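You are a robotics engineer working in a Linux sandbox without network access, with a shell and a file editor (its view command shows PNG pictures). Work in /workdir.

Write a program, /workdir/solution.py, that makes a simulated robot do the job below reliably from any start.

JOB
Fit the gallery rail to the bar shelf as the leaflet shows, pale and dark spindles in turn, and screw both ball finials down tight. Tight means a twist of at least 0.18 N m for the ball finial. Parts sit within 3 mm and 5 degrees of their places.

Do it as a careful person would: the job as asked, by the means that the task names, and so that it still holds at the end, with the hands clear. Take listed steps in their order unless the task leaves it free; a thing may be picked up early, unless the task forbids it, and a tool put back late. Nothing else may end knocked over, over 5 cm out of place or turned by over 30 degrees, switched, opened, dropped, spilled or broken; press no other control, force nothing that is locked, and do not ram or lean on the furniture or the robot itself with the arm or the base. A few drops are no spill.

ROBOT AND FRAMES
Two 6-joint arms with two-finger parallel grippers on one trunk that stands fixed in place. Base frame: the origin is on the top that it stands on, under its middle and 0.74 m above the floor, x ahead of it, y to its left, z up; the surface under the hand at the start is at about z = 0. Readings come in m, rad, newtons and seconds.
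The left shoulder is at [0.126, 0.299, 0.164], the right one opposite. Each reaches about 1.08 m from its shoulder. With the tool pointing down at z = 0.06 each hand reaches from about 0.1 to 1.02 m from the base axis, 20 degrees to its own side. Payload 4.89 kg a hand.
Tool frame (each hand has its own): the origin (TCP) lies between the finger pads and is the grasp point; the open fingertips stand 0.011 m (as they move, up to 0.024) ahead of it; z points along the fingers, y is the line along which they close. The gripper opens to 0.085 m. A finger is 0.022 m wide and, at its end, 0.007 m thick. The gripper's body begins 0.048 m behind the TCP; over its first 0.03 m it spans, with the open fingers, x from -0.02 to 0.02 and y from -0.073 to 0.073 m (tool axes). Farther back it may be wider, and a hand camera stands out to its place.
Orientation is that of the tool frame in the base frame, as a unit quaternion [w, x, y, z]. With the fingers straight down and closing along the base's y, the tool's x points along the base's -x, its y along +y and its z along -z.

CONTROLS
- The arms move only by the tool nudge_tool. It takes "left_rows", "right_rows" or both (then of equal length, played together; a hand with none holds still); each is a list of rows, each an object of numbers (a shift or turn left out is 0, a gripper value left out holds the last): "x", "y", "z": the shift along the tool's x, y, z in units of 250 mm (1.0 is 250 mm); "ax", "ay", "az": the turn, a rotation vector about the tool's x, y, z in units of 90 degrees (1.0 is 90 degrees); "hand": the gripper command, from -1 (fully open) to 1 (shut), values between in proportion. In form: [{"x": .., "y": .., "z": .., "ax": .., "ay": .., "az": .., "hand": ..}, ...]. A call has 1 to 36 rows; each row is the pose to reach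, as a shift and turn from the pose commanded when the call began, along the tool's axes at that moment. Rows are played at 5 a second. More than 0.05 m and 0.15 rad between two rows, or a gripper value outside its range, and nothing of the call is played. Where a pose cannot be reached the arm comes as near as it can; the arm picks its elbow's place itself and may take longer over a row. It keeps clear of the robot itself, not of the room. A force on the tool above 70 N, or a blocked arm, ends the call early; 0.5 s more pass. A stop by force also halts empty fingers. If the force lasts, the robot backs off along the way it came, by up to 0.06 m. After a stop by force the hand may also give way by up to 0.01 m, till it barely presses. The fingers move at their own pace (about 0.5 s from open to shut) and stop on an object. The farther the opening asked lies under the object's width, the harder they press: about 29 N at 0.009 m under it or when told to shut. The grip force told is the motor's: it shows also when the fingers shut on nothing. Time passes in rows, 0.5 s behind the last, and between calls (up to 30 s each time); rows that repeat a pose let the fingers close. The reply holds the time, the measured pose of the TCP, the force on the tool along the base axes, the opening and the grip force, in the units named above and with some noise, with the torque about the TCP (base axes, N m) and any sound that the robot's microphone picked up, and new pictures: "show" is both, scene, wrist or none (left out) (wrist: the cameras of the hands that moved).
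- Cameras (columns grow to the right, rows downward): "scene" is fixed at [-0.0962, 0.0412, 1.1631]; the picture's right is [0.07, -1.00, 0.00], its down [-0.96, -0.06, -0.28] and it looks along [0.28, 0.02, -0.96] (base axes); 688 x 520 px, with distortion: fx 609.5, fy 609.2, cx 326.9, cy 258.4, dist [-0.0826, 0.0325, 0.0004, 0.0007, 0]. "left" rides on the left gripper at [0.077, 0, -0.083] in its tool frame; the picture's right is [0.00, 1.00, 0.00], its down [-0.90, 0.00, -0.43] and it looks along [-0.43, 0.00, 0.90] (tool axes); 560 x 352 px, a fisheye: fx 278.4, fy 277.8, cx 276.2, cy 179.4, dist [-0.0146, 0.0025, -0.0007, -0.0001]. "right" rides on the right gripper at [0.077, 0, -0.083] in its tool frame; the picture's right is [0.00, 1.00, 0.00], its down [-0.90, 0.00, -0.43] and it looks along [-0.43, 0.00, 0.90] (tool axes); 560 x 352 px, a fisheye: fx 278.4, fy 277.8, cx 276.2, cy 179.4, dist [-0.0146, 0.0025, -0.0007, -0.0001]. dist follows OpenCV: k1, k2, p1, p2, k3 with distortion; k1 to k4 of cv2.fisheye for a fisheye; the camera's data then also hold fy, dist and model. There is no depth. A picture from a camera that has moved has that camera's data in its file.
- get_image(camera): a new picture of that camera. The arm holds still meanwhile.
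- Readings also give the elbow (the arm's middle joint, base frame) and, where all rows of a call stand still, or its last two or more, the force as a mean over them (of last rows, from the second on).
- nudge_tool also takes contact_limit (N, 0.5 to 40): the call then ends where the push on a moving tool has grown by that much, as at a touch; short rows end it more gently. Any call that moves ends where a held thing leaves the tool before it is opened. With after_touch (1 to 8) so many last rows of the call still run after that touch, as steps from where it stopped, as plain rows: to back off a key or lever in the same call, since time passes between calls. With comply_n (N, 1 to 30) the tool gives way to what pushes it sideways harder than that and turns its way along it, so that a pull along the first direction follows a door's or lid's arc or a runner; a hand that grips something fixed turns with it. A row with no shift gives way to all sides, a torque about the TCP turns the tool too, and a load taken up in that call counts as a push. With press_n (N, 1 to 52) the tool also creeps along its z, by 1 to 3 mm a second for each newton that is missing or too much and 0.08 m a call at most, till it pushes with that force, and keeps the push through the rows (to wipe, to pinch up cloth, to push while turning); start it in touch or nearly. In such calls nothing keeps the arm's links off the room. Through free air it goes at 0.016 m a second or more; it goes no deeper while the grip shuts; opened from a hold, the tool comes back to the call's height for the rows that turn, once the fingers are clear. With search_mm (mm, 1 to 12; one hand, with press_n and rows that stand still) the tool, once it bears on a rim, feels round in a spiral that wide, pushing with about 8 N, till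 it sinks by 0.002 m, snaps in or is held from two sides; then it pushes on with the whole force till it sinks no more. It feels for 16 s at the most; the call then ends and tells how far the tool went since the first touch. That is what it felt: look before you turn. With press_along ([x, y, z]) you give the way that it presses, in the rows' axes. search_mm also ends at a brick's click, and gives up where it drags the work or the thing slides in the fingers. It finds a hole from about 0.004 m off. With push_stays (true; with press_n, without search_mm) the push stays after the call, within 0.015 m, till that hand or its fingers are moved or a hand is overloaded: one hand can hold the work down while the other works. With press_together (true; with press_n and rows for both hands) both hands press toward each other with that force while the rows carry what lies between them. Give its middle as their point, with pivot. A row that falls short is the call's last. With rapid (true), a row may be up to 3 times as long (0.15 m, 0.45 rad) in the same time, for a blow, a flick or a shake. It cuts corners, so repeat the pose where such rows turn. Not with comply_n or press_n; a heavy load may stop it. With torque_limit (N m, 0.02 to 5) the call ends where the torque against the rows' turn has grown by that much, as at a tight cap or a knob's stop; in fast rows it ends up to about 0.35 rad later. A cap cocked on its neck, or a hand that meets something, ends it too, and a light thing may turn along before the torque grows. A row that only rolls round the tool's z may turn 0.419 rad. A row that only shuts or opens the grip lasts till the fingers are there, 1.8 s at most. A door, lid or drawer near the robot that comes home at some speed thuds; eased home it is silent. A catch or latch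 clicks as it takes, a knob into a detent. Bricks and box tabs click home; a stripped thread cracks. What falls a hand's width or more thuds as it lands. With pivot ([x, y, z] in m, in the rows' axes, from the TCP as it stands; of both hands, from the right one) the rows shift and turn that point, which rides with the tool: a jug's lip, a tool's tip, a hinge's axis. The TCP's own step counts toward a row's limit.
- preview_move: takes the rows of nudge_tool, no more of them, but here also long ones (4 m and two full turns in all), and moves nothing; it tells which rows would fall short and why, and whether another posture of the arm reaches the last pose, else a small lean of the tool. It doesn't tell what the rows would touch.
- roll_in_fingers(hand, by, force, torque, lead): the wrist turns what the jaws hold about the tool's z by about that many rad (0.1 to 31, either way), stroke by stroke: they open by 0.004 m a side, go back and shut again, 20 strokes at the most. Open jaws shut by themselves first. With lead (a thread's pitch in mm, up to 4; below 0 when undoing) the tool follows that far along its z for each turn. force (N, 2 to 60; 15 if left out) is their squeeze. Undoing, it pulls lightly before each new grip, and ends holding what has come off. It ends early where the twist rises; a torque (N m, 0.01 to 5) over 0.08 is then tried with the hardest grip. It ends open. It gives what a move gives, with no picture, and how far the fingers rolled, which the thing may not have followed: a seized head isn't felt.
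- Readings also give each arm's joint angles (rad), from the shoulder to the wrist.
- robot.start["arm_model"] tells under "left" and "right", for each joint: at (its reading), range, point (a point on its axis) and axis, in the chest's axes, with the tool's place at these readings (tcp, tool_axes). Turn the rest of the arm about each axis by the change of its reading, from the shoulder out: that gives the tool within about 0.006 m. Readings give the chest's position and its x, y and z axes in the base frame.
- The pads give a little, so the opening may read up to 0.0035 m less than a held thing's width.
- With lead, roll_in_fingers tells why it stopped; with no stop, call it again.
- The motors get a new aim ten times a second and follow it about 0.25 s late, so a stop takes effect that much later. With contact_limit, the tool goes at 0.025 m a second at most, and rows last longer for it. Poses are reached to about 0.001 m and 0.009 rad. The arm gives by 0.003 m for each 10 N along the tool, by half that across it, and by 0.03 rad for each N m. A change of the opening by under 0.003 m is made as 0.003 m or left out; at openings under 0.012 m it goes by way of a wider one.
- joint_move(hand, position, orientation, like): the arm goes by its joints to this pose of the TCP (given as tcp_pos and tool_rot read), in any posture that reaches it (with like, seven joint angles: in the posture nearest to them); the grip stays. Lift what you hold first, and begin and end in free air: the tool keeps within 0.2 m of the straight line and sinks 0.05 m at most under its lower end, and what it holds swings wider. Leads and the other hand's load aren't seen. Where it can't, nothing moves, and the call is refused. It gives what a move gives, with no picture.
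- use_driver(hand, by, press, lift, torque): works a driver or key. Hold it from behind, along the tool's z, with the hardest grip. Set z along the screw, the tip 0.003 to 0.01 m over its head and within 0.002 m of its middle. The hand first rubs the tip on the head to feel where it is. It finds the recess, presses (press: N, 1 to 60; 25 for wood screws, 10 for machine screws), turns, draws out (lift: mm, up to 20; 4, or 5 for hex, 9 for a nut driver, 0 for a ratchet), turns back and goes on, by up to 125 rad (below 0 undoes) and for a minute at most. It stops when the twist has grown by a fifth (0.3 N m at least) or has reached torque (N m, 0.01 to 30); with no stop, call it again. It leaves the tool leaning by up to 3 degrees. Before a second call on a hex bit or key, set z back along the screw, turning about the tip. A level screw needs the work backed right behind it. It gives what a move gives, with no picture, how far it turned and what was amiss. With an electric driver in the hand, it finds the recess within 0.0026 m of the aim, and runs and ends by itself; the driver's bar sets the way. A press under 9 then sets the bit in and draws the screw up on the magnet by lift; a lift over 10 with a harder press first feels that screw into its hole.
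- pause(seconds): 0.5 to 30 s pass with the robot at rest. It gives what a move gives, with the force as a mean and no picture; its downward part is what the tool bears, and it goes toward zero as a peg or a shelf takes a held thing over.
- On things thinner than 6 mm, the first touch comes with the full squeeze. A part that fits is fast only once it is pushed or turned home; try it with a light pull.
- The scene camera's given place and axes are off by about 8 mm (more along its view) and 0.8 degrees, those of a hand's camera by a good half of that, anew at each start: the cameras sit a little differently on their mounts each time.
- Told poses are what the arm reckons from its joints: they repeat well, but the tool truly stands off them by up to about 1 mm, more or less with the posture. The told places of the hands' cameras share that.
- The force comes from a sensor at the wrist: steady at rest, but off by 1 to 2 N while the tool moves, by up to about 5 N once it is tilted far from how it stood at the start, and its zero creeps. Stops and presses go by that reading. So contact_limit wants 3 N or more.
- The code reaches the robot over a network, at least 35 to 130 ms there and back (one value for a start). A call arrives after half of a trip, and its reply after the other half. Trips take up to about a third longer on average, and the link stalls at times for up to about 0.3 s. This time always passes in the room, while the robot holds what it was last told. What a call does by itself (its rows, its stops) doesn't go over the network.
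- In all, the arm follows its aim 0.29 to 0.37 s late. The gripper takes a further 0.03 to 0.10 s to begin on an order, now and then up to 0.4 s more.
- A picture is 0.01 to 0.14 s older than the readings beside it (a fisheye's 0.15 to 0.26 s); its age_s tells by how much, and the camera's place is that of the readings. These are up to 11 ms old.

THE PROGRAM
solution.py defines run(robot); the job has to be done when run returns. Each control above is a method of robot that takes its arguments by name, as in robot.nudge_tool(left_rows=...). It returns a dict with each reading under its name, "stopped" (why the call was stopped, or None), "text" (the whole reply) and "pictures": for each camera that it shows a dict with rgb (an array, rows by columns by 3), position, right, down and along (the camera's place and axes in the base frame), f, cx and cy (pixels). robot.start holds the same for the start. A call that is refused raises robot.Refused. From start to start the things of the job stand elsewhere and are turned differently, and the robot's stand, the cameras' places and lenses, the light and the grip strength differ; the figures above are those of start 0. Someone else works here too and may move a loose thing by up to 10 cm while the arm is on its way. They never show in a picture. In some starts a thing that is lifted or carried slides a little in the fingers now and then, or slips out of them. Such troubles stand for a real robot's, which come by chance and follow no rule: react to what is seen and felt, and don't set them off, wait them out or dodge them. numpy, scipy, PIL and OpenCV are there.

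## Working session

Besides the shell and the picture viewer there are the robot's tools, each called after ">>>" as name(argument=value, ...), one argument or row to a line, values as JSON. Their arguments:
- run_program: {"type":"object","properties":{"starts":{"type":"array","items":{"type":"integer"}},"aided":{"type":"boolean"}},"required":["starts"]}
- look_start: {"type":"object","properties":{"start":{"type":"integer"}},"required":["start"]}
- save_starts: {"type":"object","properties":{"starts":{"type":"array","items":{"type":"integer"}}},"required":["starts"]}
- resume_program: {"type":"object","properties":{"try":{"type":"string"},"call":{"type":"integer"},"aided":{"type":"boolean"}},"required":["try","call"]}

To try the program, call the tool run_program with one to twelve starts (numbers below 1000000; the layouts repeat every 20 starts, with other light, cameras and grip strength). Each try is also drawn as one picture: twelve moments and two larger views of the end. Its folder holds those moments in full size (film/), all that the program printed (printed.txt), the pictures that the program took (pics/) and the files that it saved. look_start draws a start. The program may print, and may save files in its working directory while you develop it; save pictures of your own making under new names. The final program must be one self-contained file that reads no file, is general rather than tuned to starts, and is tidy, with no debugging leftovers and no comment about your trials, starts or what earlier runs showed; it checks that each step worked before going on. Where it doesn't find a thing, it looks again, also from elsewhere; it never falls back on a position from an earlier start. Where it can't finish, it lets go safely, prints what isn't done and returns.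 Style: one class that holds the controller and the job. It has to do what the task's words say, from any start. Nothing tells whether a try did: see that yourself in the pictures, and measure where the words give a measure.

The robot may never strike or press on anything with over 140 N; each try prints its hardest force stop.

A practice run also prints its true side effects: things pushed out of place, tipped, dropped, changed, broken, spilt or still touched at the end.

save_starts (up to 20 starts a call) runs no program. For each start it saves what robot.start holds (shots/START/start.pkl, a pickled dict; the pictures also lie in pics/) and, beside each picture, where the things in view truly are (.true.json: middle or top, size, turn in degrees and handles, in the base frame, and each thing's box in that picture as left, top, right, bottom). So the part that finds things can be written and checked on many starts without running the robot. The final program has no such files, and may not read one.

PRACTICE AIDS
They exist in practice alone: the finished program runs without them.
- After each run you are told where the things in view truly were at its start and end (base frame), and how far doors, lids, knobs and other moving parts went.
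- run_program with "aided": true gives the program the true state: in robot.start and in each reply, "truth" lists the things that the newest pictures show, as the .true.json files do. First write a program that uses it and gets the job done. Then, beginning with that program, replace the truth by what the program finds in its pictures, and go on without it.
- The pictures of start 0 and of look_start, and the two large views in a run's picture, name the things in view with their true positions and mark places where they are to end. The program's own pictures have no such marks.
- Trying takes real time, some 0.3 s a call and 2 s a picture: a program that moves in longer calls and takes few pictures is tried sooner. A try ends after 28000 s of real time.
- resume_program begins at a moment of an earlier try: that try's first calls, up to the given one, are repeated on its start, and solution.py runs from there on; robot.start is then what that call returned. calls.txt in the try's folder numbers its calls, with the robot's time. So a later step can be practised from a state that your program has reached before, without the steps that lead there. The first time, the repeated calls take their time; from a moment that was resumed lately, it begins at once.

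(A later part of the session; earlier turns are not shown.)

```bash
cd /workdir && cat src/60_fit.py
```

```text
    # ------------------------------------------------------------ fitting the parts

    def held(self, hand):
        return carried(self.load[hand], *self.pose(hand))

    def bring_over(self, hand, seat):
        """Carries the held part to above its seat, and measures the shelf from there."""
        for _ in range(5):
            way = self.way_to(hand, self.load[hand], [self.seated(seat)], seat)
            if way is None:
                break
            arrived = self.go_to(hand, way)
            self.keep_hold(hand)
            if arrived:
                view = self.shoot(hand)
                if self.fit_shelf([view], self.shelf, [self.held(hand)]):
                    return view
                self.measure_shelf(hand, seat.along)
        raise Setback(f'the {seat.kind.name} could not be brought to its seat')

    def off_seat(self, hand, seat):
        """How far the held part's foot is from where it is to end."""
        part, goal = self.held(hand), self.seated(seat)
        return part.middle - goal.middle - lowest(seat.kind, goal.axes) * (part.axes[:, 2] - Z)

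    def line_up(self, hand, seat, above, aside=np.zeros(3)):
        """Holds the part square and so far above its seat, as exactly as the arm's whole millimetres allow."""
        for _ in range(3):
            part, goal = self.held(hand), self.seated(seat)
            swing, slack = np.cross(part.axes[:, 2], Z), 1.2 * DEG
            if seat.kind is RAIL:
                along = goal.axes[:, 0] * np.sign(part.axes[:, 0] @ goal.axes[:, 0])
                swing, slack = swing + np.cross(part.axes[:, 0], along) * Z, 0.3 * DEG
            swing = np.round(swing / (0.5 * DEG)) * 0.5 * DEG * (np.abs(swing).max() > slack)
            to_foot = part.middle - lowest(seat.kind, goal.axes) * part.axes[:, 2] - self.pose(hand)[0]
            shift = np.round(above * Z + aside - self.off_seat(hand, seat) + to_foot - turn(swing) @ to_foot, 3)
            if not swing.any() and not shift[:2].any() and abs(shift[2]) < 0.002:
                break
            place, axes = self.aim[hand]
            poses = self.straight(hand, place + shift, turn(swing) @ axes, 0.01)
            self.play(hand, poses + poses[-1:])
            self.keep_hold(hand)
        self.note('  lined up', (self.off_seat(hand, seat) - aside) * 1000, round(tilt_of(self.held(hand).axes) / DEG, 1))

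    def sink(self, hand, seat, left, step, limit, **options):
        """Lowers the held part till so much is left to its seat, or till it meets something. Tells what is left."""
        self.descend(hand, self.pose(hand)[0][2] - self.off_seat(hand, seat)[2] + left, step, limit, **options)
        self.keep_hold(hand)
        self.note('  sank', self.off_seat(hand, seat) * 1000, self.force(hand))
        return self.off_seat(hand, seat)[2]

    def feel_in(self, hand, seat, force, radius):
        """Feels round for the opening with the held part pressed down. Tells what is left to its seat."""
        down = self.aim[hand][1].T @ -Z
        self.play(hand, [self.aim[hand]] * 5, press_n=force, search_mm=radius, press_along=list(map(float, down)))
        self.keep_hold(hand)
        self.note('  felt', self.off_seat(hand, seat) * 1000, self.force(hand), self.said())
        return self.off_seat(hand, seat)[2]

    def seat_spindle(self, hand, seat):
        """Touches the shelf beside the hole, then tries the likeliest points one by one till the tenon goes in.

        A spindle swings between the pads more readily than it rocks across them, so the search is longest that way.
        """
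        self.line_up(hand, seat, 0.032, 0.012 * self.shelf.axes[:, 1])
        left = self.sink(hand, seat, 0.003, 0.002, 3)
        if left < 0.0045:
            raise Setback('the spindle did not touch the shelf')
        self.load[hand].middle += (TENON - left) * self.pose(hand)[1][2]
        if left > TENON + 0.011:
            raise Setback('the spindle has slid to the tips of the fingers')
        self.line_up(hand, seat, TENON + 0.003)
        origin, axes = self.aim[hand]
        off, span = self.off_seat(hand, seat), (-0.008, 0.0081)
        holes, hops = (level_grid(span, span, 0, step).reshape(-1, 3) for step in (0.0004, 0.001))
        across, along = holes @ axes[:, 1], holes @ np.cross(axes[:, 1], Z)
        belief = (1 + (across / 0.0012) ** 2) ** -1.5 / (1 + (along / 0.0012) ** 2)
        catches = 0.85 * soft(0.0008 - np.linalg.norm((hops + off)[:, None, :2] - holes[:, :2], axis=-1), 0.0004)
        level = TENON
        for _ in range(30):
            best = np.argmax(catches @ belief)
            belief *= 1 - catches[best]
            over, down = origin + hops[best], origin + hops[best] - np.round(off[2] - level + 0.003, 3) * Z
            places = [np.append(self.aim[hand][0][:2], origin[2]), over, over, (over + down) / 2, down, down]
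            self.play(hand, [(place, axes) for place in places])
            self.aim[hand] = (down, axes)
            self.note('  hop', (hops[best] + off)[:2] * 1000, self.off_seat(hand, seat) * 1000, self.force(hand))
            # A tenon that has dipped a little is on the hole's rim.
            if 0.0007 < level - self.off_seat(hand, seat)[2] < 0.002:
                self.shift(hand, [-0.001 * Z] * 3)
                self.note('   rim', self.off_seat(hand, seat) * 1000, self.force(hand))
            self.keep_hold(hand)
            if level - self.off_seat(hand, seat)[2] >= 0.002:
                self.aim[hand] = self.pose(hand)
                if level - self.sink(hand, seat, level - TENON - 0.002, 0.001, 5) > 0.005:
                    return
            level = self.off_seat(hand, seat)[2]
        raise Setback('the spindle did not find its hole')

    def seat_post(self, hand, seat):
        """The post may catch on the stud's tip, and again where the thread ends."""
        self.line_up(hand, seat, 0.107)
        left = self.sink(hand, seat, 0.062, 0.003, 4)
        for radius in (4, 2, 7, 2):
            if left > 0.066:
                self.feel_in(hand, seat, 10, radius if left > 0.079 else 2)
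                left = self.sink(hand, seat, 0.062, 0.002, 6)
        for _ in range(3):
            if 0.003 < left < 0.066:
                left = self.sink(hand, seat, -0.001, 0.004, 10, comply_n=2)
        if left > 0.03:
            raise Setback('the post did not go over its stud')

    def seat_finial(self, hand, seat):
        """Sets the finial on the stud's tip, where it sinks till its thread meets the stud's."""
        self.line_up(hand, seat, 0.028)
        left = self.sink(hand, seat, 0.002, 0.002, 3)
        for radius in (3, 6):
            if left > 0.008:
                before, left = left, self.feel_in(hand, seat, 8, radius)
                if before - left > 0.003:
                    return
        if not 0.003 < left < 0.0095:
            raise Setback('the finial did not go onto its stud')

    def measure_held_rail(self, hand, view):
        """Measures how the rail sits in the fingers by the holes that the camera sees."""
        rail, rim = self.held(hand), np.tile(ring(1, 16), (9, 1))
        holes = np.repeat(np.arange(-4, 5) * PITCH, 16)[:, None] * X + RAIL.half[2] * Z

        def moved(p):
            return part_at(RAIL, rail.middle + rail.axes @ p[:3], rail.axes @ turn(np.append(0, p[3:5])))

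        def outline(p, view, wider=0.0):
            part, radius = moved(p), HOLE_RADIUS + p[5] + wider
            return view, part.middle + (holes + radius * rim) @ part.axes.T, rim @ part.axes.T, 1.0

        def contrast(p):
            (inner, _), (outer, seen) = (patches(view, outline(p, view, wider)[1]) for wider in (-0.001, 0.0015))
            return np.sum(seen * np.clip((outer - inner)[:, 0] / (outer[:, 0] + 10), -0.2, 0.3))

        guesses = [np.array([along, 0, up, pitch * DEG, 0, 0]) for along, up, pitch in
                   product(np.arange(-0.012, 0.0121, 0.0015), (-0.005, -0.0025, 0, 0.002), np.arange(-9, 9.1, 1.5))]
        spread = np.array([0.01, 0.001, 0.003, 0.1, 0.02, 0.0004])
        p, share = fit_outline([view], outline, spread, (5, 3, 2, 2), darker_inside, max(guesses, key=contrast))
        self.note('  rail in hand', p * [1000, 1000, 1000, 1 / DEG, 1 / DEG, 1000], round(share, 2))
        if share < 0.35:
            raise Setback('the rail could not be measured in the fingers')
        self.load[hand] = hold_of(moved(p), view.place, view.tool)

    def seat_rail(self, hand, seat, view):
        """The rail goes over the studs first, and then over the seven tenons at once."""
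        self.measure_held_rail(hand, view)
        for _ in range(4):
            self.line_up(hand, seat, 0.04)
            left = self.sink(hand, seat, -0.001, 0.002, 5)
            for _ in range(3):
                if left > 0.003:
                    left = self.feel_in(hand, seat, 10, 2)
                    self.measure_held_rail(hand, self.shoot(hand))
                    left = self.off_seat(hand, seat)[2]
            if left < 0.003:
                return
            self.rise(hand, 0.04 - left)
            view = self.shoot(hand)
            self.fit_shelf([view], self.shelf, [self.held(hand)])
            self.measure_held_rail(hand, view)
        raise Setback('the rail did not go over the spindles')

    def tighten(self, seat):
        """Takes the ball from straight above and turns it down its thread till it is tight."""
        ball = self.seated(seat)
        ball.middle += max(seat.proud, 0) * Z
        options = list(product(spins_of(ball), [pinched(ball, 0.0, FINIAL.grips[0])]))
        ways = {hand: self.way_in(hand, options, FINIAL.width + 0.016, seat) for hand in SIDE}
        hand = min(SIDE, key=lambda hand: ways[hand].cost + 0.3 * (hand != self.hand) if ways[hand] else np.inf)
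        way = ways[hand]
        if not way or not self.go_to(hand, way, way.opening):
            raise Setback('no hand got to the finial')
        if not self.fit_shelf([self.shoot(hand)], self.shelf):
            self.measure_shelf(hand, seat.along)
            raise Setback('the shelf has been moved')
        self.shift(hand, [np.round(self.seated(seat).middle - self.pose(hand)[0], 3) * [1, 1, 0]] * 2)
        if self.descend(hand, way.place[2], 0.005, 5) > 0.003:
            raise Setback('the fingers did not get round the finial')
        stops, twist = 0, TIGHT
        for _ in range(10):
            stopped = 'torque asked for' in self.roll(hand, 2 if twist == TIGHT and not stops else 0.5, twist)
            beyond = way.place[2] - seat.proud - self.pose(hand)[0][2]
            # Fingers that roll on after a stop, or beyond the thread's end, slip on the ball: their grip is weak.
            if not stopped and (stops or beyond > 0.0035):
                twist = JUST_TIGHT
            stops = stops + 1 if stopped else 0
            if stops == 2 or beyond > 0.0065:
                break
        self.rise(hand, 0.05)
        self.check_seats(hand, seat)
        if stops < 2 or seat.proud > 0.0025:
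            raise Setback('the finial did not come down tight')
        seat.done = seat.filled

    def roll(self, hand, turns, twist):
        """Turns the finial on by so many turns at the most. Returns why it stopped."""
        stopped = self.call('roll_in_fingers', hand=hand, by=2 * np.pi * turns, lead=1.0, torque=twist)['stopped']
        self.aim[hand] = self.pose(hand)
        self.note('  rolled', self.pose(hand)[0] * 1000, self.said())
        return stopped or ''

    # ------------------------------------------------------------ the job

    def move_on(self, seat):
        """Makes one move with a part toward its seat."""
        def rank(part):
            distance = np.linalg.norm(part.middle - self.seated(seat).middle)
            return part is not self.set_aside, -round(part.axes[2, 2], 1), distance

        part = min(self.find(seat.kind), key=rank)
        move = self.next_move(SIDE, part, seat)
        hand = move.hand if move else 'left' if part.middle[1] < 0.05 else 'right'
        part = self.inspect(hand, part)
        for hands in ([hand], SIDE):
            move = self.next_move(hands, part, seat)
            if move and move.take.cost < POOR_WAY:
                break
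        else:
            if self.sweep_clear(part):
                return
        if move is None:
            raise Setback(f'no way was found to take the {seat.kind.name}')
        hand = move.hand
        self.note('move', hand, self.describe_move(move))
        self.pick(hand, part, move.take)
        if move.seat is None:
            if not self.set_down(hand, [move.goal]):
                raise Setback(f'the {seat.kind.name} could not be set down')
            self.set_aside = self.loose[-1]
            return
        view = self.bring_over(hand, seat)
        if seat.kind is RAIL:
            self.seat_rail(hand, seat, view)
        else:
            {POST: self.seat_post, FINIAL: self.seat_finial}.get(seat.kind, self.seat_spindle)(hand, seat)
        self.let_go(hand, 0.05)
        seat.filled = True
        self.check_seats(hand, seat)
        if not seat.filled:
            self.look_near(hand, self.seated(seat).middle)

    def get_clear(self, hand):
        """Raises the hand, and sets down what it still holds."""
        if self.load[hand] and not self.holds(hand):
            self.let_go(hand, 0.0)
        height = self.pose(hand)[0][2]
        if height < 0.22:
            self.rise(hand, min(0.22 - height, 0.12))
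        if self.holds(hand):
            self.put_aside(hand)
        self.load[hand] = None

    def recover(self, seat):
        """After a setback: gets the hand clear and empty, and looks where a part that slipped has got to."""
        hand, count = self.hand, len(self.loose)
        part = self.load[hand] and self.held(hand)
        self.get_clear(hand)
        if part and len(self.loose) == count:
            self.check_seats(hand, seat)
            if not seat.filled:
                self.look_near(hand, part.middle)

    @staticmethod
    def persist(step, *arguments):
        """Takes a step, up to three times if it meets with setbacks."""
        for _ in range(2):
            with suppress(*TROUBLES):
                return step(*arguments)
        return step(*arguments)

    def get_ready(self):
        """Calibrates both cameras, and finds the shelf, the leaflet and the parts."""
        self.persist(self.raise_arms)
        self.persist(self.get_to_know_shelf, 'left')
        self.persist(self.find_leaflet, 'left')
        self.persist(self.survey, *STRETCHES[0])
        self.persist(self.get_to_know_shelf, 'right')
        views = self.persist(self.survey, *STRETCHES[1])
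        spindles = [part for part in self.loose if part.kind in (PALE, DARK)]
        if spindles and (self.missing(PALE) or self.missing(DARK) or any(tilt_of(part.axes) for part in spindles)):
            self.persist(self.look_near, 'right', np.mean([part.middle for part in spindles], 0), views)
        self.unseen, self.stretch = [], 2
        # The right end comes first: a finial on the left one is in the way of the left arm's shoulder.
        for seat in self.seats:
            seat.along *= np.sign(self.shelf.axes[1, 0])

    def work(self):
        """Takes the first step that is not done, again and again, till all are done or one has had its tries."""
        trouble = None
        while seat := next((seat for seat in self.seats if not seat.done), None):
            seat.tries += 1
            if seat.tries > 20:
                raise Setback(trouble or f'the {seat.kind.name} did not stay in its seat')
            self.note('STEP', seat.kind.name, round(seat.along, 3), seat.tries)
            try:
                if trouble:
                    self.recover(seat)
                trouble = None
                if not seat.filled:
                    self.move_on(seat)
                elif not seat.done:
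                    self.tighten(seat)
            except TROUBLES as setback:
                trouble = str(setback)
                self.note('SETBACK', trouble)

    def withdraw(self):
        """Leaves both hands empty and out of the way. What cannot be put aside is let down where it is."""
        try:
            self.get_clear(self.hand)
            self.park(self.hand)
        except TROUBLES as setback:
            print(f'The hand stays over the bench: {setback}.')
            if self.holds(self.hand):
                self.descend(self.hand, 0.02, 0.005, 4)
                self.let_go(self.hand, 0.12)

    def do_job(self):
        try:
            self.get_ready()
            self.work()
        except TROUBLES as setback:
            left = ', '.join(seat.kind.name for seat in self.seats if not seat.done)
            print(f'Stopped: {setback}. Not done: {left}.')
        self.withdraw()
```

```bash
cd /workdir && cat src/40_find.py; cat dev/tp.py; cat dev/t13.py
```

```text
    # ------------------------------------------------------------ finding the parts

    @staticmethod
    def agreed(views, material, grid, known=(), blur=0.0):
        """How much the views together show a material at these points, and how many of them see each point."""
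        total, count = np.zeros((2,) + grid.shape[:-1])
        for view in views:
            pixels, share = project(view, grid), view.shares[material]
            if blur:
                share = cv2.GaussianBlur(share, (0, 0), blur * view.focus[0] / view.eye[2])
            seen = sample(view.free, pixels) > 0.99
            for part in known:
                if part.kind.material == material:
                    seen[seen] = inside_part(part, view.eye, unit(grid[seen] - view.eye)) < -0.002
            total, count = total + sample(share, pixels) * seen, count + seen
        return total / np.maximum(count, 1), count

    def detect_turned(self, kind, views, centre, radius, count):
        """Adds up to so many turned parts of a kind, seen round a point, to the loose ones. Tells whether it did."""
        grid = np.stack([level_grid((-radius, radius), (-radius, radius), z, 0.004)
                         for z in (0.01, 0.022, 0.035, 0.048, 0.06)]) + centre * [1, 1, 0]
        share, seen = self.agreed(views, kind.material, grid, self.known(), 0.003)
        narrow = [cv2.morphologyEx(layer, cv2.MORPH_TOPHAT, np.ones((11, 11))) for layer in share]
        score = narrow * seen / (seen + 0.3) * (seen >= 2)
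        level, score = score.argmax(0), cv2.GaussianBlur(score.max(0), (0, 0), 1)
        peaks = np.argwhere((score > 0.35) & (score == cv2.dilate(score, np.ones((7, 7)))))
        peaks = [grid[level[i, j], i, j] for i, j in sorted(peaks, key=lambda at: -score[tuple(at)])]
        solids = [self.leaflet] + self.mast + list(self.bases.values())
        tries, wanted = count + 8, count
        for near in peaks:
            taken = solids + [solid_of(part) for part in self.known() if part.kind is kind]
            if count and tries and all(distance_to(solid, near) > 0.006 for solid in taken):
                tries -= 1
                count -= self.take_in(self.fit_turned(kind, near, views))
        return count < wanted

    def detect_rail(self, views, centre, radius):
        best, span = [], (-radius - 0.15, radius + 0.15)
        for z in (0.02, 0.045, 0.115):
            grid = level_grid(span, span, z, 0.004) + centre * [1, 1, 0]
            wood = self.agreed(views, 'wood', grid, self.known())[0]
            best.append(best_patch(wood, grid, outlined(RAIL.half), np.arange(0, 180, 2.5) * DEG))
        score, place, axes = max(best, key=lambda patch: patch[0])
        if score > 0.25:
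            guesses = [part_at(RAIL, place + up * Z, axes @ turn(roll * DEG * X))
                       for roll in (-45, 0, 45, 90) for up in (-0.012, -0.006, 0, 0.008)]
            self.take_in(fit_part(guesses, views, self.known()))

    def fit_turned(self, kind, near, views):
        fits = [fit_part(guesses(kind, near), views, self.known()) for guesses in (standing, any_way_round)]
        return max(fits, key=lambda part: part.match * self.rests(part))

    def rests(self, part):
        """Whether a part is at a height at which something could bear it."""
        bottom = part.middle[2] - lowest(part.kind, part.axes)
        over_shelf = distance_to(solid_of(self.shelf_body()), part.middle * [1, 1, 0]) < 0.01
        return -0.006 < bottom < (0.028 if not over_shelf else 0.13 if part.kind is RAIL else 0.045)

    def take_in(self, part, least=0.47):
        """Accepts a fitted part as a loose one, if it matches the pictures so well and rests on something."""
        good = part.match > least and self.rests(part)
        self.note('  found' if good else '  rejected', self.describe(part))
        if good:
            self.loose.append(part)
        return good

    def missing(self, kind):
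        return (sum(seat.kind is kind and not seat.filled for seat in self.seats)
                - sum(part.kind is kind for part in self.loose + [self.load[hand] for hand in SIDE if self.load[hand]]))

    def survey(self, hand, centre, radius, eyes, earlier=()):
        """Pictures a stretch of the bench and finds afresh what lies in it. Returns the pictures."""
        centre = np.append(centre, 0.02)
        views = [*earlier, *(view for eye in eyes for view in self.look(hand, centre, np.array(eye), [X, -X]))]
        if len(views) < 2:
            return views
        self.loose = [part for part in self.loose if np.abs(part.middle - centre)[:2].max() > radius - 0.03]
        if self.missing(RAIL):
            self.detect_rail(views, centre, radius)
        for kind in (PALE, POST, FINIAL, DARK):
            # Each part that is found makes those behind it easier to tell apart.
            while self.missing(kind) and self.detect_turned(kind, views, centre, radius, self.missing(kind)):
                continue
        self.map_clutter(views, centre, radius)
        return views

    def find_leaflet(self, hand):
        """The leaflet stands like a roof on the bench: its front board leans back from where the paper begins."""
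        def front_edge(along, back):
            paper = (np.abs(along) < 0.21) & (back > 0) & (back < 0.03)
            return 2.0 * paper - ((np.abs(along) < 0.228) & (np.abs(back) < 0.03))

        grid = level_grid((0.3, 0.65), (-0.7, 0.1), 0, 0.004)
        for eye in ([0.3, -0.18, 0.42], [0.33, -0.08, 0.45]):
            views = self.look(hand, np.array([0.43, -0.27, 0]), np.array(eye), [X, -X])
            score, place, axes = best_patch(self.agreed(views, 'grey', grid)[0], grid, front_edge,
                                            np.arange(-120, -59, 1.5) * DEG)
            self.note('leaflet', score, place, turn_of(axes)[2] / DEG)
            if score > 0.4:
                leaning = axes @ turn(-LEAFLET_LEAN * X)
                self.leaflet = box(place + leaning @ [0, 0.08, 0.143], leaning, [0.44, 0.172, 0.3])
                return

    def map_clutter(self, views, centre, radius):
        """Notes points on the low things that the fingers should keep off: boards, rests, the block and the duster."""
        def layer(material, z):
            grid = level_grid((-radius, radius), (-radius, radius), z, 0.004) + centre * [1, 1, 0]
            share = self.agreed(views, material, grid)[0]
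            filled = cv2.morphologyEx(np.uint8(share > 0.7), cv2.MORPH_OPEN, np.ones((3, 3))) > 0
            return Item(grid=grid, share=share, filled=filled, blur=share * (1 - share))

        # A grey thing is as high as the level at which the pictures agree best on its outline.
        low, high = layer('grey', 0.006), layer('grey', 0.02)
        things = cv2.connectedComponents(np.uint8(low.share + high.share > 0.3))[1]
        high.filled &= np.bincount(things.ravel(), (low.blur - 1.15 * high.blur).ravel())[things] > 0
        layers = [low, high] + [layer('cloth', z) for z in (0.006, 0.014, 0.022, 0.03)]
        farther = self.clutter.data[np.abs(self.clutter.data - centre)[:, :2].max(1) > radius]
        self.clutter = cKDTree(np.vstack([farther] + [level.grid[level.filled] for level in layers]))

    def find(self, kind):
        """The loose parts of a kind; the bench is searched, stretch by stretch, if none is known."""
        for _ in range(len(STRETCHES) + 1):
            parts = [part for part in self.loose if part.kind is kind]
            if parts:
                return parts
            self.survey(*STRETCHES[self.stretch])
            self.stretch = (self.stretch + 1) % len(STRETCHES)
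        raise Setback(f'no loose {kind.name} was found')

    def inspect(self, hand, part):
        """Measures a loose part from close by, as it lies now."""
        kind = part.kind
        views = self.look_round(hand, part.middle, 0.22 if kind is RAIL else 0.15, 3, part)
        self.loose.remove(part)
        if len(views) > 1:
            fresh = fit_part([part], views, self.known())
            if kind is not RAIL and (fresh.match < 0.6 or tilt_of(fresh.axes) > 0):
                fresh = max(fresh, self.fit_turned(kind, part.middle, views), key=lambda fit: fit.match)
            if self.take_in(fresh, 0.38 if np.linalg.norm(fresh.middle - part.middle) < 0.008 else 0.47):
                self.map_clutter(views, fresh.middle, 0.07)
                return fresh
        self.look_near(hand, part.middle)
        raise Setback(f'the {kind.name} was not where it had been')

    def look_near(self, hand, place, earlier=()):
        """Surveys the bench round a place."""
        x, y, s = *place[:2], SIDE[hand]
        eyes = [(x, y, 0.33), (x + 0.1, y + 0.1 * s, 0.3), (x - 0.06, y + 0.12 * s, 0.3)]
        self.survey(hand, (x, y), 0.18, eyes, earlier)
# offline planner test on the survey data
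from data import *
import time,sys
class P(GalleryRailFitter):
    def note(s,*a): pass
    def describe(s,p): return ''
import data; data.GalleryRailFitter=P
def world(n):
    f,S,T=load(n)
    for hand in SIDE:
        f.shelf=f.spot_shelf(views(f,S,'over',hand)[0]); f.calibrate(hand,views(f,S,'over cal',hand),f.shelf); f.shelf_level[hand]=.034
    for s in f.seats: s.along*=np.sign(f.shelf.axes[1,0])
    t=[t for t in T if 'leaflet' in t['name']][0]; ax=turn(t['yaw']*DEG*Z); L=ax@turn(-LEAFLET_LEAN*X)
    f.leaflet=box(np.array(t['centre'])*[1,1,0]-.0965*ax[:,1]+L@[0,.08,.143],L,[.44,.172,.3]); f.unseen=[]
    for tags,st in (('parts',STRETCHES[0]),('spin rail',STRETCHES[1])):
        V=views(f,S,tags); c=np.append(st[1],.02)
        if tags!='parts': f.detect_rail(V,c,st[2])
        for k in ((POST,FINIAL) if tags=='parts' else (PALE,DARK)): f.detect_turned(k,V,c,st[2],f.missing(k))
        f.map_clutter(V,c,st[2])
    for h in SIDE: f.state[h+'_joint angles']=np.insert(PARKED,2,0)
    return f
if __name__=='__main__':
  for n in map(int,sys.argv[1:]):
    f=world(n); f.hand='right'; s='%d n%d'%(n,len(f.loose)); t0=time.time(); tm=0
    for seat in f.seats:
        s+=' '+seat.kind.name.split()[-1][0].upper()
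        for it in range(4):
            parts=[p for p in f.loose if p.kind is seat.kind]
            if not parts: s+=' NONE'; break
            part=min(parts,key=lambda p:(p is not getattr(f,'last',None),p.middle[1]*(1 if seat.kind in(PALE,DARK) else -1))); t1=time.time()
            m=f.next_move(SIDE,part,seat); tm=max(tm,time.time()-t1); f.loose.remove(part)
            if not m: s+=' FAIL'; break
            w=m.take; f.hand=m.hand; lean=np.arctan2(w.hold.axes[0,2],-w.hold.axes[2,2])/DEG
            s+=' %s%d/%.1f'%(m.hand[0],round(lean),w.cost)+('' if w.fits else '*')
            if m.seat: break
            g=m.goal
            if g.kind is RAIL_ON_EDGE: g=resting(RAIL,g.middle,1)[0]
            f.loose.append(g); f.last=g
        seat.filled=True
    print(s,'%.0fs max %.1f'%(time.time()-t0,tm),flush=True)
# recoverability of parts dropped at awkward places (kinematic only)
from tp import *
rng=np.random.default_rng(int(sys.argv[1])); N=int(sys.argv[2])
def plan(f,p,seat):
    tr=''
    for it in range(4):
        m=f.next_move(SIDE,p,seat)
        if m and m.take.cost<POOR_WAY: return tr+'take %s %.1f/%.1f'%(m.hand[0],m.take.cost,m.cost)
        O=[]
        for shift,hand in product(f.pushes(p),('right','left')):
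            w=len(O)<8 and f.way_behind(hand,p,shift)
            if w: O.append((w.cost+.12*len(O),hand,shift,w))
        for _,hand,shift,w in sorted(O,key=lambda o:o[0]):
            if w and f.route(hand,PARKED,w.above) is not None: break
        else: return tr+('POOR %.1f'%m.take.cost if m else 'STUCK')
        tr+='push %s %s z%s; '%(hand[0],np.round(shift[:2]*1000),np.round(w.axes[:2,2],1)); p.middle=p.middle+shift
        if distance_to(solid_of(f.shelf_body()),p.middle*[1,1,0])>0: p.middle[2]=lowest(p.kind,p.axes)
    return tr+'ENDLESS'
for n in map(int,sys.argv[3:]):
    f=world(n); f.hand='right'; all_=list(f.loose)
    for k in range(N):
        step=rng.choice([1,3,4,5,6,6,7,8,10,11])
        for i,s in enumerate(f.seats): s.filled=i<step
        seat=f.seats[step]; kind=seat.kind
        f.loose=[]
        for K in (PALE,DARK,POST,RAIL,FINIAL):
            f.loose+=[p for p in all_ if p.kind is K][:max(sum(s.kind is K and not s.filled for s in f.seats)-(K is kind),0)]
        while True:
            c=f.on_shelf(f.shelf,np.clip(seat.along+rng.normal(0,.05),-.3,.3),rng.normal(.02,.05)) if rng.random()<.6 else f.on_shelf(f.shelf,np.sign(f.shelf.axes[1,0])*rng.choice([-1,1,1])*rng.uniform(.2,.23),rng.uniform(-.02,.16))
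            ax=upright(heading(rng.uniform(0,6.28))+Z*(.16 if kind is FINIAL else -.04 if kind is not POST else 0))
            d=distance_to(solid_of(f.shelf_body()),c*[1,1,0]+.01*Z); p=part_at(kind,np.append(c[:2],lowest(kind,ax)+(SHELF_TOP if d<0 else 0)),ax); B=balls_of(p)
            S=f.obstacles()+f.mast+list(f.bases.values()); S=[s for s in S if d>=0 or np.abs(s.half-SHELF.half).max()>1e-6]
            room=min((distance_to(s,B[:,:3])-B[:,3]).min() for s in S)
            if d>=0: room=min(room,(cKDTree(f.clutter.data[:,:2]).query(B[:,:2])[0]-B[:,3]).min())
            if 0<room<.02: break
        f.loose.append(p); t=time.time(); rel=(p.middle-f.shelf.place)@f.shelf.axes
        print(n,kind.name.split()[-1][:4],step,'on ' if d<0 else 'off',np.round(p.middle[:2]*1000),'across %d'%(rel[1]*1000),plan(f,p,seat),'%.0fs'%(time.time()-t),flush=True)
```

```bash
cd /workdir && ls runs | tail -15; d=$(ls -d runs/034*511*); ls $d; grep -n "STEP\|SETBACK\|sweep\|found\|move " $d/log.txt | tail -70 | cut -c1-200
```

```text
031_start25
032_start16
033_start16
034_start501
034_start503
034_start504
034_start505
034_start506
034_start507
034_start510
034_start511
034_start513
034_start519
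034_start522
034_start536
allcalls.txt
calls.txt
film.png
log.txt
printed.txt
solution.py
95:[179 519 #48] STEP dark spindle -0.0 1
96:[185 537 #51]   found dark spindle [255.8 450.2  53.6] t0 m0.66 err[0.8 0.2 0.6] tilt 0
97:[185 537 #51] move right lean -12 open 32 cost 0.4/0.6 to seat [145.3  92.6  65.4] t0
101:[192 558 #52] SETBACK the right arm was stopped on its way: stopped in row 4 (right hand): the held thing left the tool; the commanded pose is now the measured one
102:[192 558 #52] STEP dark spindle -0.0 2
111:[209 594 #59]   found hand rail [351.2 381.6  21.1] t0 m1.00 err[0.2 0.6 0.1] tilt 0
112:[209 594 #59]   found dark spindle [332.7 396.2  10.3] t97 m0.59 err[0.7 0.2 1.3] tilt 92
113:[209 594 #59]   found dark spindle [253.1 501.9  52. ] t0 m0.60 err[ 1.1  1.9 -1. ] tilt 0
114:[216 622 #62]   found dark spindle [252.2 500.3  52.1] t0 m0.70 err[ 0.2  0.3 -0.9] tilt 0
115:[216 622 #62] move right lean 25 open 32 cost 0.5/1.1 to seat [144.8  92.8  65.4] t0
131:[233 667 #65] STEP dark spindle -0.084 1
132:[239 683 #68]   found dark spindle [331.8 394.9   9.9] t92 m0.68 err[-0.2 -1.1  0.9] tilt 92
133:[240 689 #68] sweep right [ 2.5 44.9  0. ] 1.7 [ 34.1  -1.9 -94. ]
134:[244 699 #68] STEP dark spindle -0.084 2
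135:[250 713 #71]   found dark spindle [333.2 404.4   9.3] t92 m0.68 err[0.2 0.4 1.3] tilt 92
136:[251 720 #71] sweep right [ -1.5 -45.    0. ] 1.8 [  1.2  34.2 -94. ]
137:[255 730 #71] STEP dark spindle -0.084 3
138:[261 747 #74]   found dark spindle [332.9 362.7   8.3] t94 m0.76 err[ 0.9 -0.3  0.3] tilt 92
139:[262 755 #74] sweep right [ 0.9 45.   0. ] 1.7 [ 34.2  -0.7 -94. ]
140:[266 765 #74] STEP dark spindle -0.084 4
141:[272 782 #77]   found dark spindle [329.  372.    8.1] t93 m0.65 err[1.  0.  0.1] tilt 92
142:[272 782 #77] SETBACK no way was found to take the dark spindle
143:[272 782 #77] STEP dark spindle -0.084 5
144:[279 801 #80]   found dark spindle [329.4 372.3   7.8] t94 m0.69 err[ 1.4  0.3 -0.2] tilt 92
145:[279 801 #80] SETBACK no way was found to take the dark spindle
146:[279 801 #80] STEP dark spindle -0.084 6
147:[286 818 #83]   found dark spindle [328.8 372.2   8.5] t92 m0.56 err[0.8 0.2 0.5] tilt 92
148:[287 825 #83] sweep right [  6.6 -44.5   0. ] 0.4 [  -0.   -0. -100.]
149:[291 836 #83] STEP dark spindle -0.084 7
150:[297 850 #86]   found dark spindle [330.9 336.    8.4] t93 m0.75 err[ 0.9 -1.   0.4] tilt 92
151:[297 850 #86] SETBACK no way was found to take the dark spindle
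152:[297 850 #86] STEP dark spindle -0.084 8
153:[304 869 #89]   found dark spindle [330.2 336.2   9.4] t92 m0.65 err[ 0.2 -0.8  1.4] tilt 92
154:[304 869 #89] SETBACK no way was found to take the dark spindle
155:[304 869 #89] STEP dark spindle -0.084 9
156:[311 890 #92]   found dark spindle [330.7 336.3   8.4] t93 m0.75 err[ 0.7 -0.7  0.4] tilt 92
157:[311 890 #92] SETBACK no way was found to take the dark spindle
158:[311 890 #92] STEP dark spindle -0.084 10
159:[318 907 #95]   found dark spindle [329.9 336.6   9.6] t92 m0.66 err[-0.1 -0.4  1.6] tilt 92
160:[318 907 #95] SETBACK no way was found to take the dark spindle
161:[318 907 #95] STEP dark spindle -0.084 11
162:[325 928 #98]   found dark spindle [330.8 336.2   8.4] t93 m0.74 err[ 0.8 -0.8  0.4] tilt 92
163:[325 928 #98] SETBACK no way was found to take the dark spindle
164:[325 928 #98] STEP dark spindle -0.084 12
165:[332 946 #101]   found dark spindle [330.2 336.5   9.3] t92 m0.66 err[ 0.2 -0.5  1.3] tilt 92
166:[332 946 #101] SETBACK no way was found to take the dark spindle
167:[332 946 #101] STEP dark spindle -0.084 13
168:[339 965 #104]   found dark spindle [330.9 336.3   8.2] t93 m0.75 err[ 0.9 -0.7  0.2] tilt 92
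169:[339 965 #104] SETBACK no way was found to take the dark spindle
170:[339 965 #104] STEP dark spindle -0.084 14
171:[346 984 #107]   found dark spindle [330.3 336.5   8.9] t93 m0.66 err[ 0.3 -0.5  0.9] tilt 92
172:[346 984 #107] SETBACK no way was found to take the dark spindle
173:[346 984 #107] STEP dark spindle -0.084 15
174:[353 1004 #110]   found dark spindle [330.5 336.5   8.9] t93 m0.75 err[ 0.5 -0.5  0.9] tilt 92
175:[353 1004 #110] SETBACK no way was found to take the dark spindle
176:[353 1004 #110] STEP dark spindle -0.084 16
177:[360 1024 #113]   found dark spindle [329.9 336.3   9.8] t92 m0.66 err[-0.1 -0.7  1.8] tilt 92
178:[360 1024 #113] SETBACK no way was found to take the dark spindle
179:[360 1024 #113] STEP dark spindle -0.084 17
180:[367 1042 #116]   found dark spindle [330.6 336.5   8.8] t93 m0.75 err[ 0.6 -0.5  0.8] tilt 92
181:[367 1042 #116] SETBACK no way was found to take the dark spindle
182:[367 1042 #116] STEP dark spindle -0.084 18
183:[374 1061 #119]   found dark spindle [330.  336.7   9.5] t92 m0.66 err[-0.  -0.3  1.5] tilt 92
184:[374 1061 #119] SETBACK no way was found to take the dark spindle
185:[374 1061 #119] STEP dark spindle -0.084 19
186:[381 1080 #122]   found dark spindle [330.4 336.4   9. ] t92 m0.75 err[ 0.4 -0.6  1. ] tilt 92
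187:[381 1080 #122] SETBACK no way was found to take the dark spindle
188:[381 1080 #122] STEP dark spindle -0.084 20
189:[388 1098 #125]   found dark spindle [330.2 336.3   9.2] t92 m0.65 err[ 0.2 -0.7  1.2] tilt 92
190:[388 1098 #125] SETBACK no way was found to take the dark spindle
```

```bash
cd /workdir && cat src/14_parts.py
```

```text
def materials(rgb, wood):
    """For each material, how likely each pixel is to show it."""
    smooth = cv2.GaussianBlur(rgb, (0, 0), 0.6) + 6
    red, green, blue = np.moveaxis(np.log(smooth / (wood + 6).astype(np.float32)), -1, 0)
    grain = (1.2 / smooth[..., 1]) ** 2
    odds = {'other': np.full_like(green, 1.0)}
    for name, mean, spread, together in COLOURS:
        a, b, c = red - green - mean[0], green - blue - mean[1], green - mean[2]
        aa, bb, ab = spread[0] ** 2 + grain, spread[1] ** 2 + grain, together * spread[0] * spread[1]
        size = aa * bb - ab ** 2
        far = (a * a * bb - 2 * a * b * ab + b * b * aa) / size + (c / spread[2]) ** 2
        odds[name] = odds.get(name, 0) + (1 + far / 8) ** -5.5 / (np.sqrt(size) * spread[2])
    total = sum(odds.values())
    return {name: value / total for name, value in odds.items()}


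def part_at(kind, middle, axes):
    return Item(kind=kind, middle=middle, axes=axes)


def upright(axis):
    """Axes for a turned part with this axis."""
    return frame(axis, np.array([0.6, 0.7, 0.1]))


def tilt_of(axes):
    return np.arccos(np.clip(axes[2, 2], -1, 1))


def inside(kind, middles, axes, eye, sight):
    """How far each line of sight passes inside a part's outline, for rows of its middles and axes."""
    if hasattr(kind, 'half'):
        local = sight @ axes
        moment = np.abs(np.cross(np.einsum('ni,nij->nj', eye - middles, axes)[:, None], local))
        span = np.abs(local) @ np.abs(np.cross(np.eye(3), kind.half))
        return ((span - moment) / np.sqrt(np.maximum(1 - local ** 2, 1e-6))).min(-1)
    to, axes, sight = (np.float32(v) for v in (middles - axes[..., 2] * kind.length / 2 - eye, axes[..., 2], sight))
    cosine, reach = axes @ sight.T, to @ sight.T
    sine = np.sqrt(np.maximum(1 - cosine ** 2, 1e-5))
    along = (reach * cosine - (to * axes).sum(1)[:, None]) / sine
    across = np.sqrt(np.maximum((to ** 2).sum(1)[:, None] - reach ** 2 - along ** 2, 0))
    depth = np.full_like(across, -1)
    for low, high, radius in kind.cylinders.tolist():
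        cap = np.abs(cosine) * np.sqrt(np.maximum(radius ** 2 - across ** 2, 0))
        past = np.maximum(low * sine - along, along - high * sine)
        depth = np.maximum(depth, np.minimum(radius - across, cap - past))
    for height, radius in kind.balls:
        depth = np.maximum(depth, radius - np.hypot(across, along - height * sine))
    return depth


def inside_part(part, eye, sight):
    return inside(part.kind, part.middle[None], part.axes[None], eye, sight)[0]


def lowest(kind, axes):
    """How far a part with these axes reaches below its middle."""
    if hasattr(kind, 'half'):
        return np.abs(axes[..., 2, :]) @ kind.half
    up, level = axes[..., 2, 2], np.hypot(axes[..., 0, 2], axes[..., 1, 2])
    drops = [radius * level - (height - kind.length / 2) * up for *ends, radius in kind.cylinders for height in ends]
    return np.max(drops + [radius - (height - kind.length / 2) * up for height, radius in kind.balls], 0)


def evidence(view, part, margin, step, known, anyhow=False):
    """Lines of sight, this far apart, in and round a part's outline: how much each shows its material, and counts.

    Known parts that hide it, or that are of the same material, say nothing. With anyhow, it may be turned any way.
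    """
    to, radius = part.middle - view.eye, part.kind.length * 0.6 + margin
    offsets = level_grid((-radius, radius), (-radius, radius), 0, step).reshape(-1, 3)
    sight = unit(to + offsets[np.linalg.norm(offsets, axis=1) < radius] @ frame(to, view.axes[:, 0]).T)
    if not anyhow:
        sight = sight[inside_part(part, view.eye, sight) > -margin]
    pixels = project(view, view.eye + sight)
    share, counts = sample(view.shares[part.kind.material], pixels), sample(view.free, pixels) > 0.99
    for other in known:
        hides = other.kind is not SHELF and np.linalg.norm(other.middle - view.eye) < np.linalg.norm(to)
        mute = (hides & (share < 0.5)) | ((other.kind.material == part.kind.material) & (share > 0.3))
        if np.any(mute):
            counts &= ~(mute & (inside_part(other, view.eye, sight) > -0.0012))
    return Item(eye=view.eye, sight=sight[counts], share=share[counts], step=step)


def soft(depth, blur):
    return 0.5 + 0.5 * np.tanh(depth / blur)


def settle(part, samples, blurs, free=(1,) * 6):
    """Moves a part till its outline covers what the pictures show of its material.

    Free tells which of the shifts along its axes and the turns about them may change.
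    """
    kind, middle, axes = part.kind, part.middle, part.axes
    levers = np.array([0.012, 0.19, 0.19]) if kind is RAIL else np.full(3, kind.length / 2)
    probes = np.vstack([np.zeros(6), np.diag(free)]) * 1e-4
    swings = turn(probes[:, 3:] / levers)
    for blur in blurs:
        normal, pull = np.eye(6) * 0.5, np.zeros(6)
        for seen in samples:
            cover = soft(inside(kind, middle + probes[:, :3] @ axes.T, axes @ swings, seen.eye, seen.sight), blur)
            slopes = (cover[1:] - cover[0]) * 1e4 * seen.step
            normal += slopes @ slopes.T
            pull += slopes @ (seen.share - cover[0]) * seen.step * 1000
        step = np.clip(np.linalg.solve(normal, pull), -3, 3) / 1000
        middle, axes = middle + axes @ step[:3], axes @ turn(step[3:] / levers)
    return part_at(kind, middle, axes)


def gain(parts, samples, blur):
    """How well each of these poses of a part explains the pictures: the area of its material covered, less the rest."""
    middles, axes = np.array([part.middle for part in parts]), np.array([part.axes for part in parts])
    return sum(soft(inside(parts[0].kind, middles, axes, seen.eye, seen.sight), blur) @ (2 * seen.share - 1)
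               * seen.step ** 2 for seen in samples)


def match(part, samples):
    """The share of a part's outline that its material fills, less what spills over: 1 at best."""
    filled = room = 0
    for seen in samples:
        depth = inside_part(part, seen.eye, seen.sight)
        filled += seen.share[depth > 0.001].sum() - seen.share[(depth < -0.0015) & (depth > -0.005)].sum()
        room += np.sum(depth > 0.001)
    return filled / (room + 100)


def standing(kind, near):
    """Guesses for a turned part that stands close by a point."""
    span = (-0.3 * kind.length, 0.31 * kind.length)
    feet = np.vstack([level_grid(span, span, height, kind.length / 10).reshape(-1, 3) for height in (0, 0.01)])
    return [part_at(kind, near * [1, 1, 0] + foot + kind.length / 2 * Z, np.eye(3)) for foot in feet]


def any_way_round(kind, near):
    """Guesses for a turned part at a point, pointing all ways."""
    guesses = []
    for tilt, count in ((0, 1), (30, 6), (60, 9), (90, 16), (120, 9), (150, 6), (180, 1)):
        for yaw, slide in product(np.arange(count) * 2 * np.pi / count, (-0.25, 0, 0.25)):
            axes = upright(heading(yaw) * np.sin(tilt * DEG) + Z * np.cos(tilt * DEG))
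            middle = near + slide * kind.length * axes[:, 2]
            guesses.append(part_at(kind, np.append(middle[:2], max(middle[2], lowest(kind, axes))), axes))
    return guesses


def fit_part(guesses, views, known):
    """The pose of a part that best explains the pictures, from the best few of some guesses, with its match."""
    kind = guesses[0].kind
    centre = part_at(kind, np.mean([guess.middle for guess in guesses], 0), guesses[0].axes)
    step = np.clip(kind.length / 28, 0.0012, 0.003)
    coarse = [evidence(view, centre, 0.02, step, known, kind is not RAIL) for view in views]
    tried = []
    for i in np.argsort(-gain(guesses, coarse, 0.002)):
        if len(tried) < 5 and all(guesses[i].axes[:, 2] @ other.axes[:, 2] < 0.85 for other in tried):
            tried.append(guesses[i])
    tried = [settle(part, coarse, [0.003] * 4 + [0.0015] * 4) for part in tried]
    if kind is not RAIL and kind is not POST:
        tried += [settle(part_at(kind, part.middle, part.axes * [1, -1, -1]), coarse, [0.0015] * 4) for part in tried]
    best = tried[np.argmax(gain(tried, coarse, 0.001))]
    fine = [evidence(view, best, 0.008, 0.0015 if kind is RAIL else 0.0008, known) for view in views]
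    best = settle(best, fine, [0.001] * 4 + [0.0006] * 4)
    best = squared_up(best, fine)
    best.match = match(best, fine)
    return kind is RAIL and by_its_holes(best, views) or best


def by_its_holes(rail, views):
    """A rail that lies on a broad face, measured by the holes in the upper one; None if they do not show there."""
    along = rail.axes[:, 0]
    axes = frame(np.cross(along, np.cross(Z, along)), along)
    grid = rail.middle + level_grid((-0.24, 0.24), (-0.03, 0.03), RAIL.half[2], 0.001) @ axes.T
    spots = [dark_spots(view, grid, 0.007) for view in views]
    numbers = [np.round((found - rail.middle) @ along / PITCH) for found in spots]

    def moved(p):
        return part_at(RAIL, rail.middle + axes @ p[:3] / 1000, axes @ turn(np.append(0, p[3:]) / 200))

    def holes(p, view, number):
        part = moved(p)
        return project(view, part.middle + (np.outer(number * PITCH, X) + RAIL.half[2] * Z) @ part.axes.T)

    def misses(p):
        return [holes(p, view, number) - project(view, found) for view, number, found in zip(views, numbers, spots)]

    p = np.zeros(5)
    for loss in ('soft_l1', 'cauchy'):
        p = least_squares(lambda p: np.append(np.vstack(misses(p)), 0.03 * p), p, loss=loss).x
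    seen = [number[np.linalg.norm(miss, axis=1) < 1.5] for number, miss in zip(numbers, misses(p))]
    if sum(len(number) > 3 for number in seen) < 2:
        return None
    seen, rail = np.concatenate(seen), moved(p)
    rail.middle += (max(seen.max() - 4, 0) + min(seen.min() + 4, 0)) * PITCH * rail.axes[:, 0]
    rail.match = len(seen) / sum(sample(view.free, holes(p, view, np.arange(-4, 5))).sum() for view in views)
    return rail if rail.match > 0.7 else None


def squared_up(part, samples):
    """A part that nearly stands upright does so exactly, and a rail that nearly lies on a face lies flat on it."""
    kind, axes = part.kind, part.axes
    if kind is RAIL:
        roll = np.arctan2(axes[2, 1], axes[2, 2])
        quarters = np.round(roll / (np.pi / 2))
        if abs(roll - quarters * np.pi / 2) < 30 * DEG:
            axes = axes @ turn((quarters * np.pi / 2 - roll) * X)
        axes = axes @ turn(-np.pi * (quarters // 2) * X)
        return settle(part_at(kind, part.middle, axes), samples, [0.0006] * 3, (1, 1, 1, 0, 1, 1))
    if axes[2, 2] < (0 if kind is POST else -1 if kind is FINIAL else -0.8):
        axes = axes * [1, -1, -1]
    if tilt_of(axes) < (18 if kind is FINIAL else 8) * DEG:
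        axes = np.eye(3)
    return settle(part_at(kind, part.middle, axes), samples, [0.0006] * 3, (1, 1, 1, 0, 0, 0))


def best_patch(level, grid, template, yaws):
    """Where a map on a level grid best shows a pattern, given as weights over (along, across): (score, place, axes)."""
    step = grid[1, 0, 0] - grid[0, 0, 0]
    span = (-step * (0.23 // step), 0.23)
    offsets = level_grid(span, span, 0, step)
    best = (-np.inf,)
    for yaw in yaws:
        axes = turn(yaw * Z)
        weights = np.float32(template(offsets @ axes[:, 0], offsets @ axes[:, 1]))
        weights /= np.where(weights > 0, weights[weights > 0].sum(), -weights[weights < 0].sum())
        score = cv2.filter2D(np.float32(level), -1, weights, borderType=cv2.BORDER_CONSTANT)
        if score.max() > best[0]:
            best = (score.max(), grid.reshape(-1, 3)[score.argmax()], axes)
    return best


def outlined(half, border=0.012):
    """The pattern of a rectangle against its surroundings."""
    def template(along, across):
        out = np.maximum(np.abs(along) - half[0], np.abs(across) - half[1])
        return (out < 0) * 2.0 - (out < border)
    return template


def solid_of(part):
    if hasattr(part.kind, 'half'):
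        return box(part.middle, part.axes, 2 * part.kind.half)
    radius = max([*part.kind.cylinders[:, 2], *(radius for _, radius in part.kind.balls)])
    end = part.axes[:, 2] * (part.kind.length / 2 - radius * 0.7)
    return rod(part.middle - end, part.middle + end, radius)


def balls_of(part):
    """A part as rows of (x, y, z, radius)."""
    solid = solid_of(part)
    long = np.argmax(solid.half)
    radius = solid.radius + np.sort(solid.half)[1]
    stops = np.linspace(-1, 1, int(solid.half[long] / 0.007) + 2) * solid.half[long]
    return np.column_stack([solid.centre + stops[:, None] * solid.axes[:, long], np.full(len(stops), radius)])


def spins_of(part):
    """All the ways to give the axes of a part as it lies."""
    if hasattr(part.kind, 'half'):
        return [part_at(part.kind, part.middle, part.axes * [k, k, 1]) for k in (1, -1)]
    ends = (1, -1) if part.kind is POST and tilt_of(part.axes) > 45 * DEG else (1,)
    return [part_at(part.kind, part.middle, spun) for end in ends
            for spun in frame(end * part.axes[:, 2], Z + 1e-3 * X) @ turn(np.arange(0, 360, 15)[:, None] * DEG * Z)]


def tool_for(part, hold):
    """The tool's pose with a part in this pose, where hold is the part's pose in the tool frame."""
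    axes = part.axes @ hold.axes.T
    return part.middle - axes @ hold.middle, axes


def carried(hold, place, axes):
    return part_at(hold.kind, place + axes @ hold.middle, axes @ hold.axes)


def hold_of(part, place, axes):
    return part_at(part.kind, (part.middle - place) @ axes, axes.T @ part.axes)


def pinched(part, lean, grip, shallow=0.0):
    """How to hold a part with the tool leaning so from its z: deep in the fingers, but with them off its ground.

    Where that leaves only a corner of the pads, the part is kept as far from their side as from their end.
    """
    kind = part.kind
    axes = (turn(lean * Y) * [-1, 1, -1]).T
    down = -(part.axes @ axes.T)[2]
    depths = np.linspace(1 - shallow, 0.2, 40) * kind.depth
    asides = np.clip(down[0] / 0.3, -1, 1) * np.maximum(0.011 - depths, 0)
    drops = depths * down[2] + 0.011 * abs(down[0]) - asides * down[0] + (kind.width / 2 + 0.012) * abs(down[1])
    best = np.argmax(np.append(drops[:-1] < lowest(kind, part.axes) + grip * part.axes[2, 2] - 0.0024, True))
    pad = np.array([asides[best], 0, finger_reach(kind.width) - depths[best]])
    return part_at(kind, pad - grip * axes[:, 2], axes)


def graspable(part):
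    """A part as it is to be gripped: a rail that stands on its narrow side is gripped across its thickness."""
    if part.kind is RAIL and abs(part.axes[2, 1]) > abs(part.axes[2, 2]):
        return part_at(RAIL_ON_EDGE, part.middle, part.axes @ turn(-np.sign(part.axes[2, 1]) * np.pi / 2 * X))
    return part


def resting(kind, spot, how):
    """Poses in which to leave a part at a spot: 1 ready to be fitted, 2 lying, 3 leaning so that it sinks down."""
    if hasattr(kind, 'half'):
        rolls = () if how > 1 else (0,) if kind is RAIL else (-48, 48)
        turns = [frame(Z, Y) @ turn(roll * DEG * X) for roll in rolls]
    elif how == 1:
        turns = [np.eye(3)] * (kind in (POST, FINIAL))
    else:
        tilt = (55 if how == 3 else 81 if kind is FINIAL else 90) * DEG
        turns = [turn(yaw * DEG * Z) @ turn(tilt * Y) for yaw in (90, 270, 135, 225, 45, 315, 180, 0)]
    return [part_at(kind, np.append(spot[:2], lowest(kind, axes)), axes) for axes in turns]


def slant_cost(axes):
    """What it costs that the tool slants from pointing straight down."""
    slant = np.pi - tilt_of(axes)
    return 0.5 * slant * (1 + slant)
```

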